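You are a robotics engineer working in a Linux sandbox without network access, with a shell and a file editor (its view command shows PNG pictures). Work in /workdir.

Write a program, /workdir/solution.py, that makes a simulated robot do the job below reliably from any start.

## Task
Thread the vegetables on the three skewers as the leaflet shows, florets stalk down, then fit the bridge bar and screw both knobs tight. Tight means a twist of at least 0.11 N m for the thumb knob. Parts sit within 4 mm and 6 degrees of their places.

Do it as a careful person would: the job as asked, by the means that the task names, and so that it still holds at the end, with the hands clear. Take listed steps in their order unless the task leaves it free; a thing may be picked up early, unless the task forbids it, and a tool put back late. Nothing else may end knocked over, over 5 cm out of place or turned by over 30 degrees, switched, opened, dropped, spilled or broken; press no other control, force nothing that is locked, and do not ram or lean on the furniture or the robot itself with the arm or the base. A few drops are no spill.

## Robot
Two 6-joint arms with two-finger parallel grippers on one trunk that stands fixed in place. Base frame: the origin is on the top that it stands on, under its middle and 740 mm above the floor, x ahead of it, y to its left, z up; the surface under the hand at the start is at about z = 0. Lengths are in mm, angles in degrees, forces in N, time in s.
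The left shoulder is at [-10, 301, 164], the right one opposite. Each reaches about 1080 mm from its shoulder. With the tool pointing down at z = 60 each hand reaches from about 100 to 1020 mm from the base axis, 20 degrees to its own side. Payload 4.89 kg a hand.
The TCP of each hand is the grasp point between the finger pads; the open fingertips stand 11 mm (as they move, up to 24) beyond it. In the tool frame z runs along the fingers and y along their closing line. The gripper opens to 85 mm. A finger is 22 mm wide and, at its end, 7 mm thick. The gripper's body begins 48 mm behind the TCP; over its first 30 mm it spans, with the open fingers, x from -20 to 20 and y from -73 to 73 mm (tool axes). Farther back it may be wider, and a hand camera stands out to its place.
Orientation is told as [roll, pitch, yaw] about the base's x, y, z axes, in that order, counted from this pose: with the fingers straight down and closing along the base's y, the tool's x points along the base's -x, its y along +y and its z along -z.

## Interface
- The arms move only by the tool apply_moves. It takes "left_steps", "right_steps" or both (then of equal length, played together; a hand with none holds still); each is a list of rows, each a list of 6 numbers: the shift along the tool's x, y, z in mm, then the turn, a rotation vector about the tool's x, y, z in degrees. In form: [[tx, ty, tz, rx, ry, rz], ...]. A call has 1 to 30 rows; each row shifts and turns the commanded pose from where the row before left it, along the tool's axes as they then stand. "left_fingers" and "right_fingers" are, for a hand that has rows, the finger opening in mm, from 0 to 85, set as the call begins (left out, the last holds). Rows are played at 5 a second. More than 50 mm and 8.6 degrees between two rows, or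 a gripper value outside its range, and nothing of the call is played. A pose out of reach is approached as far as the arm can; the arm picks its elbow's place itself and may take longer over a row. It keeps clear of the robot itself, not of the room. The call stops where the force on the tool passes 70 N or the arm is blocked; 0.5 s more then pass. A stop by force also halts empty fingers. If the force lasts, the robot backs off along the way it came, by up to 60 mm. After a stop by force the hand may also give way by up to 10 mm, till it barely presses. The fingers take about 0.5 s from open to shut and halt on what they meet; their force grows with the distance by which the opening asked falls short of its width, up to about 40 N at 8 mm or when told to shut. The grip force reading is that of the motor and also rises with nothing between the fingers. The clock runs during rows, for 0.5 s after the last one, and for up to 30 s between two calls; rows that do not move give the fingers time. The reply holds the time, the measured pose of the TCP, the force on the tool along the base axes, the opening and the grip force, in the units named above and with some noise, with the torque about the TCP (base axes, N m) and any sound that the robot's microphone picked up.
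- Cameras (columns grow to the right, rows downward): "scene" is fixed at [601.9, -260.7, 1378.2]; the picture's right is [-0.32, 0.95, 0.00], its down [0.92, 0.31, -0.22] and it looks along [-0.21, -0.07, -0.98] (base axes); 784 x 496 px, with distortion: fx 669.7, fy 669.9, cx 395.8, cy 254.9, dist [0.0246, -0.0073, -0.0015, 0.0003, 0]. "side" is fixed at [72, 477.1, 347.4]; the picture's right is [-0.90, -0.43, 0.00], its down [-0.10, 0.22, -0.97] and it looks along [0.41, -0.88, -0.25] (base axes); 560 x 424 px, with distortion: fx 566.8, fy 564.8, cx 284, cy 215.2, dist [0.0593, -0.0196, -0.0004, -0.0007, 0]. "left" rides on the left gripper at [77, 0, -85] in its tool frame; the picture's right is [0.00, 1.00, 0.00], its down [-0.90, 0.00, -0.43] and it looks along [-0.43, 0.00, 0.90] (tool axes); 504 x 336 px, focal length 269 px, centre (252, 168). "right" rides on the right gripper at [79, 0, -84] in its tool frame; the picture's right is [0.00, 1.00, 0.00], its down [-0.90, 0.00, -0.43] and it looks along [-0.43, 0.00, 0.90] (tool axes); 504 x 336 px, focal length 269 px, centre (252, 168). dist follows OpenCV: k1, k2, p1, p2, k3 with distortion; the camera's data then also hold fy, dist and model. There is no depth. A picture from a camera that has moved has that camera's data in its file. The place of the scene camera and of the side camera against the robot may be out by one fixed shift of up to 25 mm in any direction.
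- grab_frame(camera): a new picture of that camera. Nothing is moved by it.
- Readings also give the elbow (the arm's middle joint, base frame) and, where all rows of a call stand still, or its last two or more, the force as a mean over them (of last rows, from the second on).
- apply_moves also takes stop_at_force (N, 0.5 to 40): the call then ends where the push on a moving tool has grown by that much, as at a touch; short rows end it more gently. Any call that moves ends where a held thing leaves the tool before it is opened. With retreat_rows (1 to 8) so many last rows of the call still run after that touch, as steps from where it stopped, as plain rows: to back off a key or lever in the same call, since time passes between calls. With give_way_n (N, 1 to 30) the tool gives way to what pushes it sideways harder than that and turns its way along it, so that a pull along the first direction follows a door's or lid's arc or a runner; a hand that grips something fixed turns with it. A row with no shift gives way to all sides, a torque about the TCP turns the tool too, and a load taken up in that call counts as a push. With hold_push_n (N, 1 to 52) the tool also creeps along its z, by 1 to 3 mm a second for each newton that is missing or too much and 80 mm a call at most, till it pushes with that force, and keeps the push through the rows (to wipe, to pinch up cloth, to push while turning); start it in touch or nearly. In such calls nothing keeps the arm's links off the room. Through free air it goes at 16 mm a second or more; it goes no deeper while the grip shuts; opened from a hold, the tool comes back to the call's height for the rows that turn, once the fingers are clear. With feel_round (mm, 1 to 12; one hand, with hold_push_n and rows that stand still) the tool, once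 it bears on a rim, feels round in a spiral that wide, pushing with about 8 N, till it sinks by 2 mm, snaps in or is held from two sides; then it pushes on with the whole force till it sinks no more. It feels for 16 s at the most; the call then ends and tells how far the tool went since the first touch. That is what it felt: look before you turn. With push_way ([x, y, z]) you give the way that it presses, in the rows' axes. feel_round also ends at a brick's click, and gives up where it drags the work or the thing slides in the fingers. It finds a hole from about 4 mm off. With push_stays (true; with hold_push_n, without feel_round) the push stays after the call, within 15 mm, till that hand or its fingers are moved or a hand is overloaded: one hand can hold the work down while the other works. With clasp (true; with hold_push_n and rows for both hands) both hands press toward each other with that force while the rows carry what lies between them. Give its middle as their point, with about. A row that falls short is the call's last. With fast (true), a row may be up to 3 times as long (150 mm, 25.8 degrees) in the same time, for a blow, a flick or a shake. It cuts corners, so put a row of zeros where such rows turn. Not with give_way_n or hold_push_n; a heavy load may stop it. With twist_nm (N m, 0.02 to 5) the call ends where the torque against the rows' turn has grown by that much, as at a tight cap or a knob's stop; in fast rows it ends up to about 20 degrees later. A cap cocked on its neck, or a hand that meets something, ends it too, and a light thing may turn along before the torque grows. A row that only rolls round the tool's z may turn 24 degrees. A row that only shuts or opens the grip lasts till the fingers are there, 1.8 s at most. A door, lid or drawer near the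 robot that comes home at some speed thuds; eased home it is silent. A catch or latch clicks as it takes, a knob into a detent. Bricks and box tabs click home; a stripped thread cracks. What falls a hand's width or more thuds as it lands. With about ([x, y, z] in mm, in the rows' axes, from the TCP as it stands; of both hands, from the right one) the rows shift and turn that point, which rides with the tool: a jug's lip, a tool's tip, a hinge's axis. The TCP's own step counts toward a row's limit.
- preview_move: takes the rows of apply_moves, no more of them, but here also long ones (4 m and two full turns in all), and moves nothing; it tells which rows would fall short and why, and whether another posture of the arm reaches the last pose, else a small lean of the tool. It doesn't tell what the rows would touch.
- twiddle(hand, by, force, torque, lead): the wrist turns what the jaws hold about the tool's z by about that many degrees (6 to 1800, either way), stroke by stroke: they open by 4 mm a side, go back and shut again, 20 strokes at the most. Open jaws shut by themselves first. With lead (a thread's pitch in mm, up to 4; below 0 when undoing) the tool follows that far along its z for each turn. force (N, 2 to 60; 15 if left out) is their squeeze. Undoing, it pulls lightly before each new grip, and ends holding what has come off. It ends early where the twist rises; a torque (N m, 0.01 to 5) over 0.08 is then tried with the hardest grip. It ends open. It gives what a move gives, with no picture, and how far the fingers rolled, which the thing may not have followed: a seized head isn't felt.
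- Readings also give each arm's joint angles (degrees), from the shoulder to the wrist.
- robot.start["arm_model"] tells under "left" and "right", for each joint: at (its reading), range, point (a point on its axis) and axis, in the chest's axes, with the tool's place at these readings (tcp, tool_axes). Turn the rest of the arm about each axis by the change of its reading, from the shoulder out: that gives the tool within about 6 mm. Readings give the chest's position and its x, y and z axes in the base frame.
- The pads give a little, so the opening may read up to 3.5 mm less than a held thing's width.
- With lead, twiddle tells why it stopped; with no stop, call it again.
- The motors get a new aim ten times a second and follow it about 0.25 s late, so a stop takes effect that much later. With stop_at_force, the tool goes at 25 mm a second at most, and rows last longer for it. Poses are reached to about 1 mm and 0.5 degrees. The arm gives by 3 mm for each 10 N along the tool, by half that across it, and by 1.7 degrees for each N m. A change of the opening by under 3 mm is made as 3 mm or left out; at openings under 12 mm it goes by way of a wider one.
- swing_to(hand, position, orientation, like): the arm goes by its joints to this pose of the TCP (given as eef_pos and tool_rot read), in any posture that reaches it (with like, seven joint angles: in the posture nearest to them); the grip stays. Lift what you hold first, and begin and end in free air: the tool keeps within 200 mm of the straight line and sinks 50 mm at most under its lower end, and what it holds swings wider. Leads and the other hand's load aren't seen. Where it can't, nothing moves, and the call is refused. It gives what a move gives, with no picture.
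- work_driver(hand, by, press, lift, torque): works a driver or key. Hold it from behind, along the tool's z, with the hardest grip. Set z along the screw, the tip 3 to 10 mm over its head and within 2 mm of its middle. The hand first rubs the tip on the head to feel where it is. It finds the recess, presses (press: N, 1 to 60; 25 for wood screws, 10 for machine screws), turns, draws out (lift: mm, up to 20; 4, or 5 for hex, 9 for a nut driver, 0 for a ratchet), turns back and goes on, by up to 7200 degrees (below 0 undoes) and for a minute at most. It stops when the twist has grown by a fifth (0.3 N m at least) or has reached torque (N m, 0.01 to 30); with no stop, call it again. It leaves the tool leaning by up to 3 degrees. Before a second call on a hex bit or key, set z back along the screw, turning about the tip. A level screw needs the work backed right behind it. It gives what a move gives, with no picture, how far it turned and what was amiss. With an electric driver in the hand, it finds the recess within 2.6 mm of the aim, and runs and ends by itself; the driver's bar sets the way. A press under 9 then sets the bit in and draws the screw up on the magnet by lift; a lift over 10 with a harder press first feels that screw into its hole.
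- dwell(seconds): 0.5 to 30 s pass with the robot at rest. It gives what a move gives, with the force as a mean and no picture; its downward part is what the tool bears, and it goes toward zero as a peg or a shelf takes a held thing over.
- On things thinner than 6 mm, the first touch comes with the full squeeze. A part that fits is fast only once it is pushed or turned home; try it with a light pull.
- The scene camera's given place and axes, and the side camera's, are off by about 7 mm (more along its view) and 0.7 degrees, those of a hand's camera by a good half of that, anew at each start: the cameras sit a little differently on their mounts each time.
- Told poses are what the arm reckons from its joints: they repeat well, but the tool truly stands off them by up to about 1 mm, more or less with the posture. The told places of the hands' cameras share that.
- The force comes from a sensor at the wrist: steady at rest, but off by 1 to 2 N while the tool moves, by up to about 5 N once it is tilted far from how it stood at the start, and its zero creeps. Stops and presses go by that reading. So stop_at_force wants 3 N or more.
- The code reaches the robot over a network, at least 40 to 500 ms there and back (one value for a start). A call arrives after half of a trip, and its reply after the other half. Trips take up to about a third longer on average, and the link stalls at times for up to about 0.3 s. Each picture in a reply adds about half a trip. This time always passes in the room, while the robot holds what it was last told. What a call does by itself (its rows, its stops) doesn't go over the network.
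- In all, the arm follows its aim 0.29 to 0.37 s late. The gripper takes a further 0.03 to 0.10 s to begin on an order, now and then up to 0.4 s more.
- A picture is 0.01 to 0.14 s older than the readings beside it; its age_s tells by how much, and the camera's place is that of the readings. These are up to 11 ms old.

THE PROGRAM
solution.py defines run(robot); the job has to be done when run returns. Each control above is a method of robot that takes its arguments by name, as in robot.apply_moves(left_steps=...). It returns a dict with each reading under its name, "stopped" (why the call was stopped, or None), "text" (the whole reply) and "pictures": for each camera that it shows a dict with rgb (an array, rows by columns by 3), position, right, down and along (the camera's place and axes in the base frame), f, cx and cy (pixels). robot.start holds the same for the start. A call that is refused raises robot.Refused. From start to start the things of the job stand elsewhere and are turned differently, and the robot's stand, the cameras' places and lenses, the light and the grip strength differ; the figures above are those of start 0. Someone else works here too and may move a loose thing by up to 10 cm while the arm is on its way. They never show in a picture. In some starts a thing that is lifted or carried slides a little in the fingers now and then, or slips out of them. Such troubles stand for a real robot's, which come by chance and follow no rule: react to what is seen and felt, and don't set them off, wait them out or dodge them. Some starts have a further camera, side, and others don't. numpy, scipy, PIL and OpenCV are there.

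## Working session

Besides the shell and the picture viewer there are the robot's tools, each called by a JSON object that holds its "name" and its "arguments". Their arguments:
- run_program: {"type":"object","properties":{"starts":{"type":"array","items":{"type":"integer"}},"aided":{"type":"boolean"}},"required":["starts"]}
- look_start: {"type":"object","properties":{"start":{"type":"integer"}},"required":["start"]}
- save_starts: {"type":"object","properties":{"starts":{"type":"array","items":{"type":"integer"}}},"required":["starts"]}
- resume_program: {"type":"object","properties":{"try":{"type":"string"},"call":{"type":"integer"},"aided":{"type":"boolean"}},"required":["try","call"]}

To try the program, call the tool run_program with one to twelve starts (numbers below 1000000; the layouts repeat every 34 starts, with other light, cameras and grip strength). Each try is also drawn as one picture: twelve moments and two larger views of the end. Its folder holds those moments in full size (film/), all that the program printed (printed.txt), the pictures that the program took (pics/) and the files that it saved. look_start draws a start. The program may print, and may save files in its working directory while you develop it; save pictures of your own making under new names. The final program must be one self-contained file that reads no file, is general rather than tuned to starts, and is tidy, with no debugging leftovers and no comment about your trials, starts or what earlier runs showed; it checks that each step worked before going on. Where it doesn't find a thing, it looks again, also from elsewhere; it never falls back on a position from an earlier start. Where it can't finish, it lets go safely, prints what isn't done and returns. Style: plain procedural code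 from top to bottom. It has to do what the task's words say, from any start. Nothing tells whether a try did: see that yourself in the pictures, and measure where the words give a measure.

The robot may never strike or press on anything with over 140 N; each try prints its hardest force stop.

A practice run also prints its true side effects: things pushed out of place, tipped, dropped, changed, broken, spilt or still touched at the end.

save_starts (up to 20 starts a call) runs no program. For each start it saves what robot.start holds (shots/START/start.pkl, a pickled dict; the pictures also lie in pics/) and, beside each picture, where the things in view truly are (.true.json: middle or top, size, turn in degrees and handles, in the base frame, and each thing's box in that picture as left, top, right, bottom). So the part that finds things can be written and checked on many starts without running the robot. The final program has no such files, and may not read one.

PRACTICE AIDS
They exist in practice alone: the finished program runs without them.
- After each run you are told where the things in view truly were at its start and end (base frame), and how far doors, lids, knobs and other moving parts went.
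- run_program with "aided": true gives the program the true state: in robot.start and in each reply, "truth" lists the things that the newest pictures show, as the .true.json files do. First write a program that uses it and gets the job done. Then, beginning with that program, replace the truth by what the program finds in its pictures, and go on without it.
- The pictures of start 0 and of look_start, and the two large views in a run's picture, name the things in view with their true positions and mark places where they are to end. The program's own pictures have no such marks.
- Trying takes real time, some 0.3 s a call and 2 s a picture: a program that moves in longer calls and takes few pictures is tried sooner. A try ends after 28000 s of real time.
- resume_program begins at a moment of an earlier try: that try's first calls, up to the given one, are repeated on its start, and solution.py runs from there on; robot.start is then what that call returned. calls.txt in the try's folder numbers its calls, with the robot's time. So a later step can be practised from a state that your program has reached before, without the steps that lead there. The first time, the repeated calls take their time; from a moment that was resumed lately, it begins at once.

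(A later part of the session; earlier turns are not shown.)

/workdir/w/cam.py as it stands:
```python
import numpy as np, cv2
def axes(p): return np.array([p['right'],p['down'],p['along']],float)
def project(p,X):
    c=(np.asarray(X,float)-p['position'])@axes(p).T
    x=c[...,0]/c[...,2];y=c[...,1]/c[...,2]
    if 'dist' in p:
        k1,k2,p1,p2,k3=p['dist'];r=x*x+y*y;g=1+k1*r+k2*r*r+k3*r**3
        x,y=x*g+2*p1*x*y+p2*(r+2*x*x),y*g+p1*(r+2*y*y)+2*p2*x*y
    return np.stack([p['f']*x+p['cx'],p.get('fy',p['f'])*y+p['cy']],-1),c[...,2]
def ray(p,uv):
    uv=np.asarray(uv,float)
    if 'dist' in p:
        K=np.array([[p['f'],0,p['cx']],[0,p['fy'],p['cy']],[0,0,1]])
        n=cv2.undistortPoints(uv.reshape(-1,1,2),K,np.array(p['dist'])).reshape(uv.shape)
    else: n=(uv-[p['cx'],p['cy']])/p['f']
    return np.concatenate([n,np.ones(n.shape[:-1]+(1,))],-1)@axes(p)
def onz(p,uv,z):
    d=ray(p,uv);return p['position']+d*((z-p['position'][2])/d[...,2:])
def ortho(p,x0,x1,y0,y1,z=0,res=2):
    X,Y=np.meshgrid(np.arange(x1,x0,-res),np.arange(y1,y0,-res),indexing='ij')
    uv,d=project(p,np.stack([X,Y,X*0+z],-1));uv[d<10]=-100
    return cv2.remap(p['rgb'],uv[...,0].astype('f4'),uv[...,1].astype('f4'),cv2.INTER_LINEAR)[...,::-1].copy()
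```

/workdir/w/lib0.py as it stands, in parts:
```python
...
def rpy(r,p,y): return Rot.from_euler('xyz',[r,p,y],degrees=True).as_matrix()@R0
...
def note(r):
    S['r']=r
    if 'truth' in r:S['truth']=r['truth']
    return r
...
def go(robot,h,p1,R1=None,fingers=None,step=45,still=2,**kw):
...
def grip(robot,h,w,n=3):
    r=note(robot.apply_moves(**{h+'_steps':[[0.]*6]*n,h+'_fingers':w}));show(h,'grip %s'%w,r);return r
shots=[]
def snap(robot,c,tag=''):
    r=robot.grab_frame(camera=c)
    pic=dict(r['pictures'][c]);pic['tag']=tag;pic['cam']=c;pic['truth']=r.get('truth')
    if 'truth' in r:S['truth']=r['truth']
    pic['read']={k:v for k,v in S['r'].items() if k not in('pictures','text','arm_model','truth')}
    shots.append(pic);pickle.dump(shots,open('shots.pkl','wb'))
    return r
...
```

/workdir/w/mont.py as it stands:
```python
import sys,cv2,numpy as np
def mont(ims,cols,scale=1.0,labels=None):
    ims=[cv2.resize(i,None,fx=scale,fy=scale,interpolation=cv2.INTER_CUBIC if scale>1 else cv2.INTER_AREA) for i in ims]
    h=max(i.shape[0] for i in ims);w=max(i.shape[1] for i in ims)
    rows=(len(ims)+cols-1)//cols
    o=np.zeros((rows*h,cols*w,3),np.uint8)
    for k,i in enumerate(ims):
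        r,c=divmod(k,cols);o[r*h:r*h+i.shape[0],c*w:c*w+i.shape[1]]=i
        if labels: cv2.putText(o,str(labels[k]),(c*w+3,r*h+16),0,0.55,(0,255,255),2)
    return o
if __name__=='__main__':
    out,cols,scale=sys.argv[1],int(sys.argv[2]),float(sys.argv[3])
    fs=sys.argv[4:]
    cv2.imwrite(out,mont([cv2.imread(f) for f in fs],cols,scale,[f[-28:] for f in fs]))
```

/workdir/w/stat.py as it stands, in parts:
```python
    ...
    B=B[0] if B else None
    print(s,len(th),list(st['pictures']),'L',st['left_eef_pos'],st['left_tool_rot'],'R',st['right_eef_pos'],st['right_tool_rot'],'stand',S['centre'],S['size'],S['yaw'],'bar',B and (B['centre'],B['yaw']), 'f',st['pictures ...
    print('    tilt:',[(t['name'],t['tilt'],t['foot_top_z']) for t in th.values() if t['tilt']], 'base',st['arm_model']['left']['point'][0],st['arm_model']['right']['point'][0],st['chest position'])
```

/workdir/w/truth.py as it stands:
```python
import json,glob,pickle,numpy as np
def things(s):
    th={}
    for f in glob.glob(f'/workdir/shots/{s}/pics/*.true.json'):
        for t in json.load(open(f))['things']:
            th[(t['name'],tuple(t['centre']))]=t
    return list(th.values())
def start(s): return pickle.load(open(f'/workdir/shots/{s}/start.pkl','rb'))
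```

View /workdir/w/a.png

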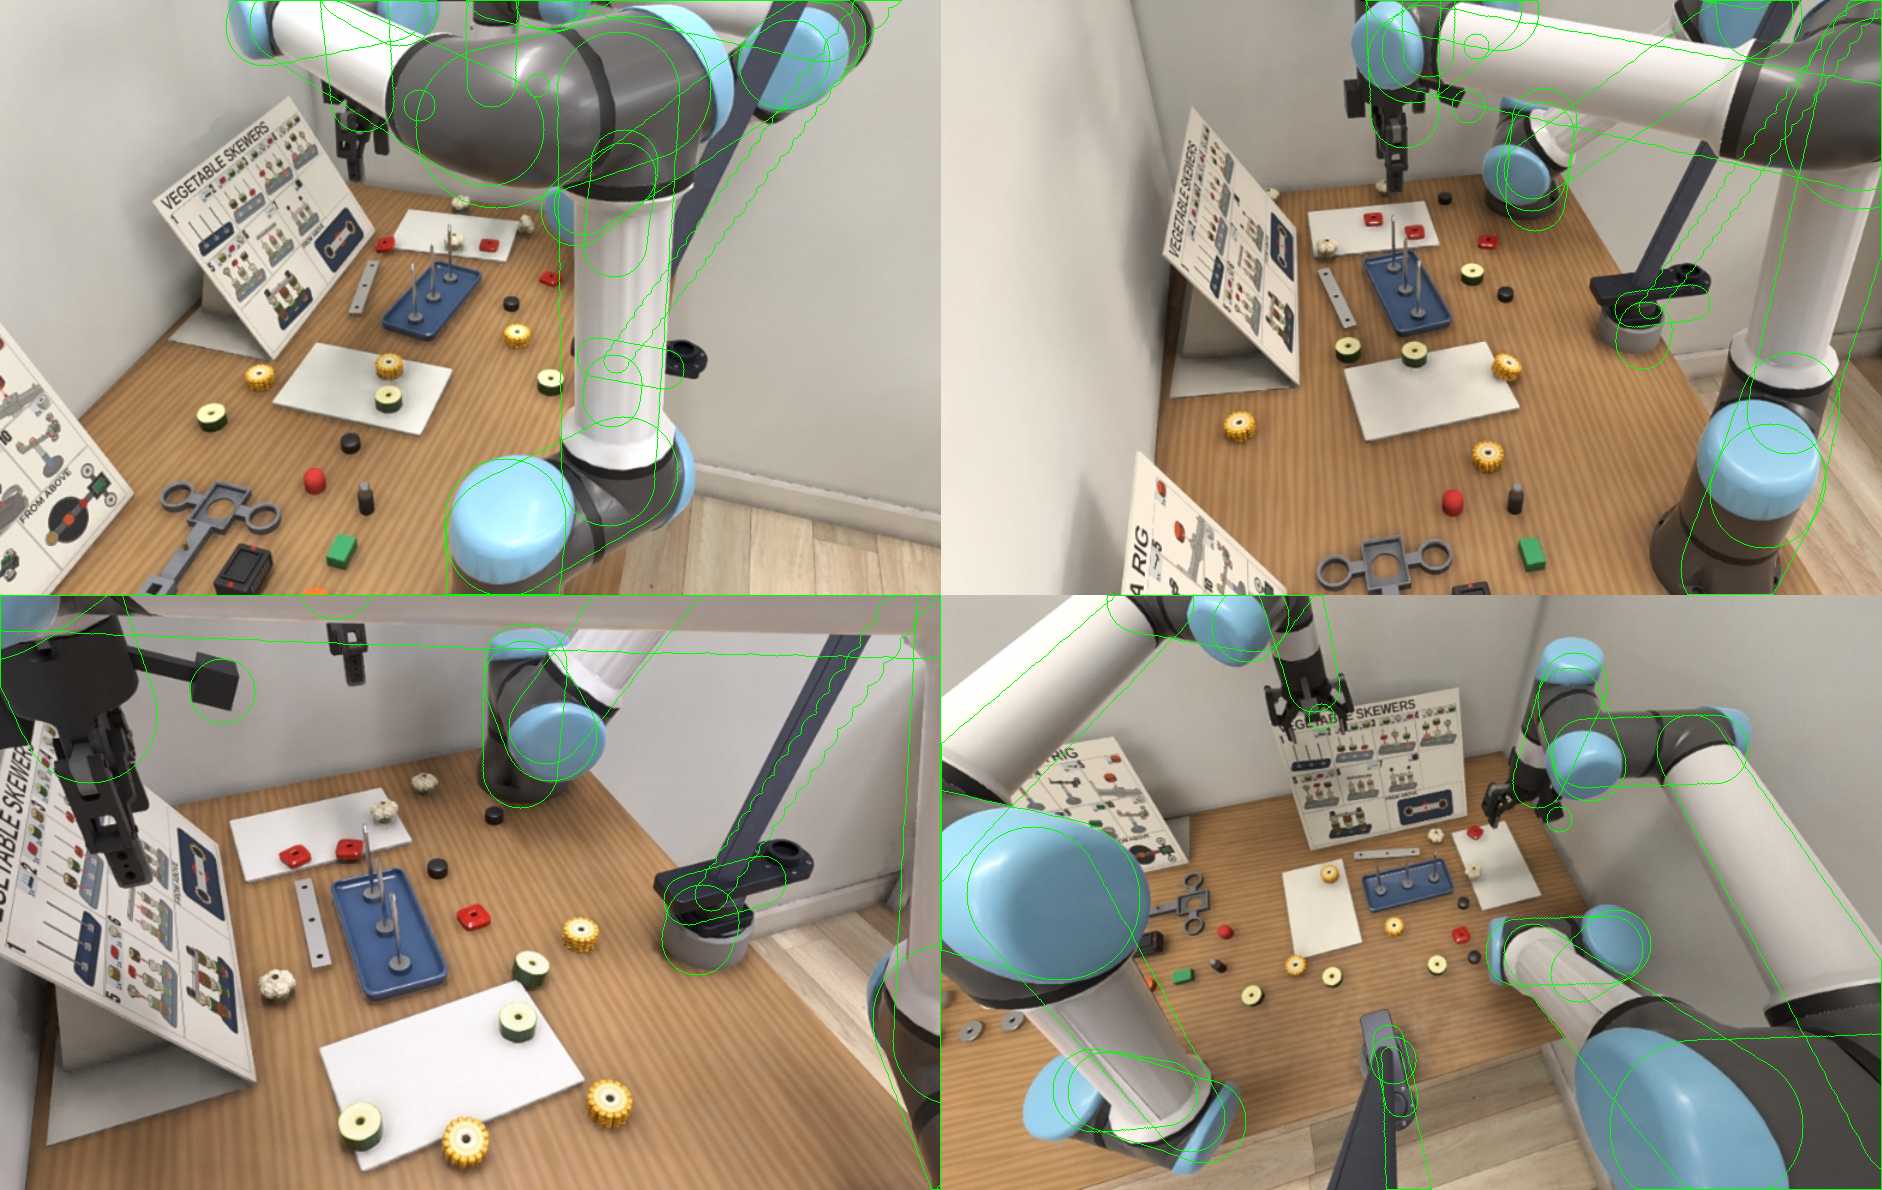

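```bash
cd /workdir/w; python3 - <<'E'
from cam import *
from truth import *
for s,pts in ((23,[(657,285),(812,260),(712,273),(848,45),(700,335)]),(16,[(651,283),(769,275),(701,280),(771,150),(690,330)]),(3,[(705,355),(690,230),(790,10)])):
    p=start(s)['pictures']['scene']
    d=ray(p,np.array(pts)/1.2);print(s,(p['position']+d*(-p['position'][1]/d[:,1:2])).round().tolist())
E
cd ..; cat w/lib0.py > solution.py; cat >> solution.py <<'E'
def run(robot):
    note(robot.start)
    go(robot,'right',[400,-380,300],rpy(0,0,0))
    go(robot,'left',[400,0,330],rpy(0,0,0))
    go(robot,'left',[400,0,330],rpy(0,0,-90))
    go(robot,'left',[400,-150,380],rpy(0,-70,-90))
    snap(robot,'left','side')
    go(robot,'right',[400,-380,300],rpy(0,0,90))
    snap(robot,'left','front')
    grip(robot,'right',40)
    snap(robot,'left','front40')
    go(robot,'right',[400,-380,300],rpy(0,0,0))
    snap(robot,'left','side40')
    for w in (70,55,40,25,0):
        grip(robot,'left',w);snap(robot,'left','w%d'%w)
E
```

```text
23 [[81.0, 0.0, 120.0], [-135.0, 0.0, 95.0], [10.0, -0.0, 117.0], [-71.0, 0.0, 363.0], [1.0, 0.0, 17.0]]
16 [[107.0, 0.0, 139.0], [-86.0, 0.0, 128.0], [26.0, 0.0, 134.0], [-32.0, 0.0, 351.0], [25.0, -0.0, 31.0]]
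3 [[-120.0, 0.0, 114.0], [-70.0, 0.0, 309.0], [-129.0, 0.0, 587.0]]
```

{"name": "run_program", "arguments": {"starts": [0]}}

```text
start 0: the program ran to its end; ended at 31 s after 21 calls; force stops 0; side effects: none; picture: runs/005_start0/film.png
truly, at the start (base frame, mm): roasting stand middle [353.0, -418.0, 62.0], turned -101.0 degrees; corn cob round middle [191.0, -154.0, 11.0], turned -45.0 degrees; pepper square middle [163.0, -565.0, 6.0], turned -178.0 degrees; courgette round middle [185.0, -373.0, 10.0], turned 91.0 degrees; cored floret middle [197.0, -740.0, 16.0], turned -20.0 degrees; courgette round middle [186.0, -502.0, 10.0], turned 117.0 degrees; cored floret middle [423.0, -723.0, 24.0], turned -89.0 degrees; corn cob round middle [559.0, -155.0, 11.0], turned 48.0 degrees; pepper square middle [154.0, -639.0, 6.0], turned -85.0 degrees; pepper square middle [331.0, -638.0, 14.0], turned 167.0 degrees; courgette round middle [424.0, -185.0, 18.0], turned 10.0 degrees; cored floret middle [487.0, -698.0, 24.0], turned 1.0 degrees; corn cob round middle [423.0, -38.0, 11.0], turned 71.0 degrees; bridge bar middle [480.0, -443.0, 5.0], turned -94.0 degrees; thumb knob middle [160.0, -322.0, 9.0], turned 91.0 degrees; thumb knob middle [248.0, -325.0, 9.0], turned -152.0 degrees
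truly, at the end (base frame, mm): roasting stand middle [353.0, -418.0, 62.0], turned -101.0 degrees; corn cob round middle [191.0, -154.0, 11.0], turned -45.0 degrees; pepper square middle [163.0, -565.0, 6.0], turned -178.0 degrees; courgette round middle [185.0, -373.0, 10.0], turned 91.0 degrees; cored floret middle [197.0, -740.0, 16.0], turned -20.0 degrees; courgette round middle [186.0, -502.0, 10.0], turned 117.0 degrees; cored floret middle [423.0, -723.0, 24.0], turned -89.0 degrees; corn cob round middle [559.0, -155.0, 11.0], turned 48.0 degrees; pepper square middle [154.0, -639.0, 6.0], turned -85.0 degrees; pepper square middle [331.0, -638.0, 14.0], turned 167.0 degrees; courgette round middle [424.0, -185.0, 18.0], turned 10.0 degrees; cored floret middle [487.0, -698.0, 24.0], turned 1.0 degrees; corn cob round middle [423.0, -38.0, 11.0], turned 71.0 degrees; bridge bar middle [480.0, -443.0, 5.0], turned -94.0 degrees; thumb knob middle [160.0, -322.0, 9.0], turned 91.0 degrees; thumb knob middle [248.0, -325.0, 9.0], turned -152.0 degrees
go [ 400. -380.  300.] -> [399.5, -379.6, 300.3] [0.0, 0.1, -0.2] F [-0.4, -0.3, -0.4] [0.04, -0.06, 0.0] w 85.1 0.1 t 3.0 None {}
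go [400.   0. 330.] -> [399.3, 0.2, 330.5] [0.0, -0.1, 0.1] F [0.5, -0.5, 0.0] [0.09, 0.08, 0.02] w 85.1 0.1 t 5.0 None {}
go [400.   0. 330.] -> [400.0, 0.6, 330.3] [0.0, 0.0, -90.0] F [0.4, 0.2, -0.1] [-0.03, 0.06, 0.02] w 85.1 0.2 t 8.6 None {}
go [ 400. -150.  380.] -> [399.8, -150.1, 380.2] [0.1, -70.1, -90.2] F [-1.7, 0.9, 1.6] [0.12, -0.11, 0.28] w 85.1 0.0 t 11.6 None {}
go [ 400. -380.  300.] -> [399.7, -380.2, 299.9] [-0.1, 0.0, 89.8] F [0.0, -0.1, -0.2] [0.01, -0.01, -0.01] w 85.1 0.0 t 15.5 None {}
grip 40 -> [399.7, -380.2, 299.9] [-0.1, 0.0, 89.8] F [0.0, 0.0, -0.1] [0.01, -0.01, -0.01] w 40.0 0.0 t 17.5 None {}
go [ 400. -380.  300.] -> [400.2, -380.2, 299.8] [0.0, 0.2, 0.1] F [0.1, 0.0, -0.3] [-0.02, 0.02, -0.01] w 40.0 0.0 t 21.4 None {}
grip 70 -> [399.8, -150.0, 380.2] [0.1, -70.1, -90.2] F [-1.8, 0.7, 1.6] [0.15, -0.12, 0.29] w 70.3 0.0 t 23.6 None {}
grip 55 -> [399.8, -150.0, 380.1] [0.1, -70.1, -90.2] F [-1.8, 0.7, 1.6] [0.15, -0.12, 0.28] w 55.1 0.1 t 25.5 None {}
grip 40 -> [399.8, -150.0, 380.1] [0.1, -70.1, -90.2] F [-1.9, 0.8, 1.6] [0.15, -0.12, 0.3] w 40.3 0.1 t 27.3 None {}
grip 25 -> [399.8, -150.0, 380.0] [0.1, -70.1, -90.2] F [-1.8, 0.8, 1.6] [0.14, -0.12, 0.29] w 25.2 0.1 t 29.2 None {}
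grip 0 -> [399.8, -150.0, 380.0] [0.1, -70.1, -90.2] F [-1.8, 1.0, 1.6] [0.13, -0.12, 0.28] w 0.0 29.5 t 31.0 None {}
```

```bash
cd /workdir/w; python3 - <<'E'
import pickle
from cam import *
from mont import mont
from scipy.spatial.transform import Rotation as Rot
S=pickle.load(open('../runs/005_start0/shots.pkl','rb'))
R0=np.diag([-1.,1,-1])
ims=[]
for s,ax in ((S[3],0),(S[1],1),(S[2],1)):
    r=s['read'];p=np.array(r['right_eef_pos']);R=Rot.from_euler('xyz',r['right_tool_rot'],degrees=True).as_matrix()@R0
    A,Z=np.meshgrid(np.arange(-110,110,.4),np.arange(-220,40,.4))
    L=np.zeros(A.shape+(3,));L[...,ax]=A;L[...,2]=Z
    uv,d=project(s,p+L@R.T)
    im=cv2.remap(s['rgb'],uv[...,0].astype('f4'),uv[...,1].astype('f4'),cv2.INTER_CUBIC)[...,::-1]
    im=(255*(im/255.)**0.55).astype('u1').copy()
    for a in range(-100,101,20): cv2.line(im,(int((a+110)/.4),0),(int((a+110)/.4),900),(0,200,0),1);cv2.putText(im,str(a),(int((a+110)/.4),640),0,.4,(0,0,255))
    for a in range(-220,41,20): cv2.line(im,(0,int((a+220)/.4)),(900,int((a+220)/.4)),(0,200,0),1);cv2.putText(im,str(a),(0,int((a+220)/.4)),0,.4,(0,0,255))
    ims.append(im)
cv2.imwrite('a.png',mont(ims,3))
cv2.imwrite('b.png',mont([(255*(s['rgb'][180:,:,::-1]/255.)**0.55).astype('u1') for s in [S[3]]+S[4:]],3,1.25))
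for s in S:
    r=s['read'];p=np.array(r['left_eef_pos']);R=Rot.from_euler('xyz',r['left_tool_rot'],degrees=True).as_matrix()@R0
    print((R.T@(s['position']-p)).round(2),(axes(s)@R).round(4).tolist(),s['position'],s['along'])
E
```

```text
[ 76.73   0.38 -84.74] [[-0.001, 1.0, -0.0007], [-0.9029, -0.0012, -0.4298], [-0.4298, 0.0002, 0.9029]] [400.4 -44.3 336.9] [-0.0017 -0.9953  0.0968]
[ 76.73   0.38 -84.74] [[-0.0009, 1.0, -0.0007], [-0.9031, -0.0011, -0.4297], [-0.4297, 0.0002, 0.903]] [400.4 -44.3 336.9] [-0.0017 -0.9954  0.0967]
[ 76.73   0.38 -84.74] [[-0.0009, 1.0, -0.0007], [-0.9031, -0.0011, -0.4297], [-0.4297, 0.0002, 0.903]] [400.4 -44.3 336.9] [-0.0017 -0.9954  0.0967]
[ 76.73   0.38 -84.74] [[-0.0009, 1.0, -0.0008], [-0.9031, -0.0011, -0.4297], [-0.4297, 0.0003, 0.903]] [400.4 -44.2 336.9] [-0.0016 -0.9954  0.0967]
[ 76.73   0.38 -84.74] [[-0.0009, 1.0, -0.0008], [-0.9031, -0.0011, -0.4297], [-0.4297, 0.0003, 0.903]] [400.4 -44.2 336.9] [-0.0016 -0.9954  0.0967]
[ 76.63   0.38 -84.78] [[-0.0008, 1.0, -0.0008], [-0.9031, -0.0011, -0.4297], [-0.4297, 0.0003, 0.903]] [400.4 -44.2 336.9] [-0.0016 -0.9954  0.0967]
[ 76.73   0.38 -84.74] [[-0.0009, 1.0, -0.0008], [-0.9031, -0.0011, -0.4297], [-0.4297, 0.0003, 0.903]] [400.4 -44.2 336.8] [-0.0016 -0.9954  0.0967]
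[ 76.63   0.38 -84.78] [[-0.0008, 1.0, -0.0008], [-0.9031, -0.0011, -0.4297], [-0.4297, 0.0003, 0.903]] [400.4 -44.2 336.8] [-0.0016 -0.9954  0.0967]
[ 76.69   0.38 -84.65] [[-0.0008, 1.0, -0.0007], [-0.903, -0.001, -0.4297], [-0.4297, 0.0003, 0.903]] [400.4 -44.3 336.7] [-0.0016 -0.9954  0.0967]
```

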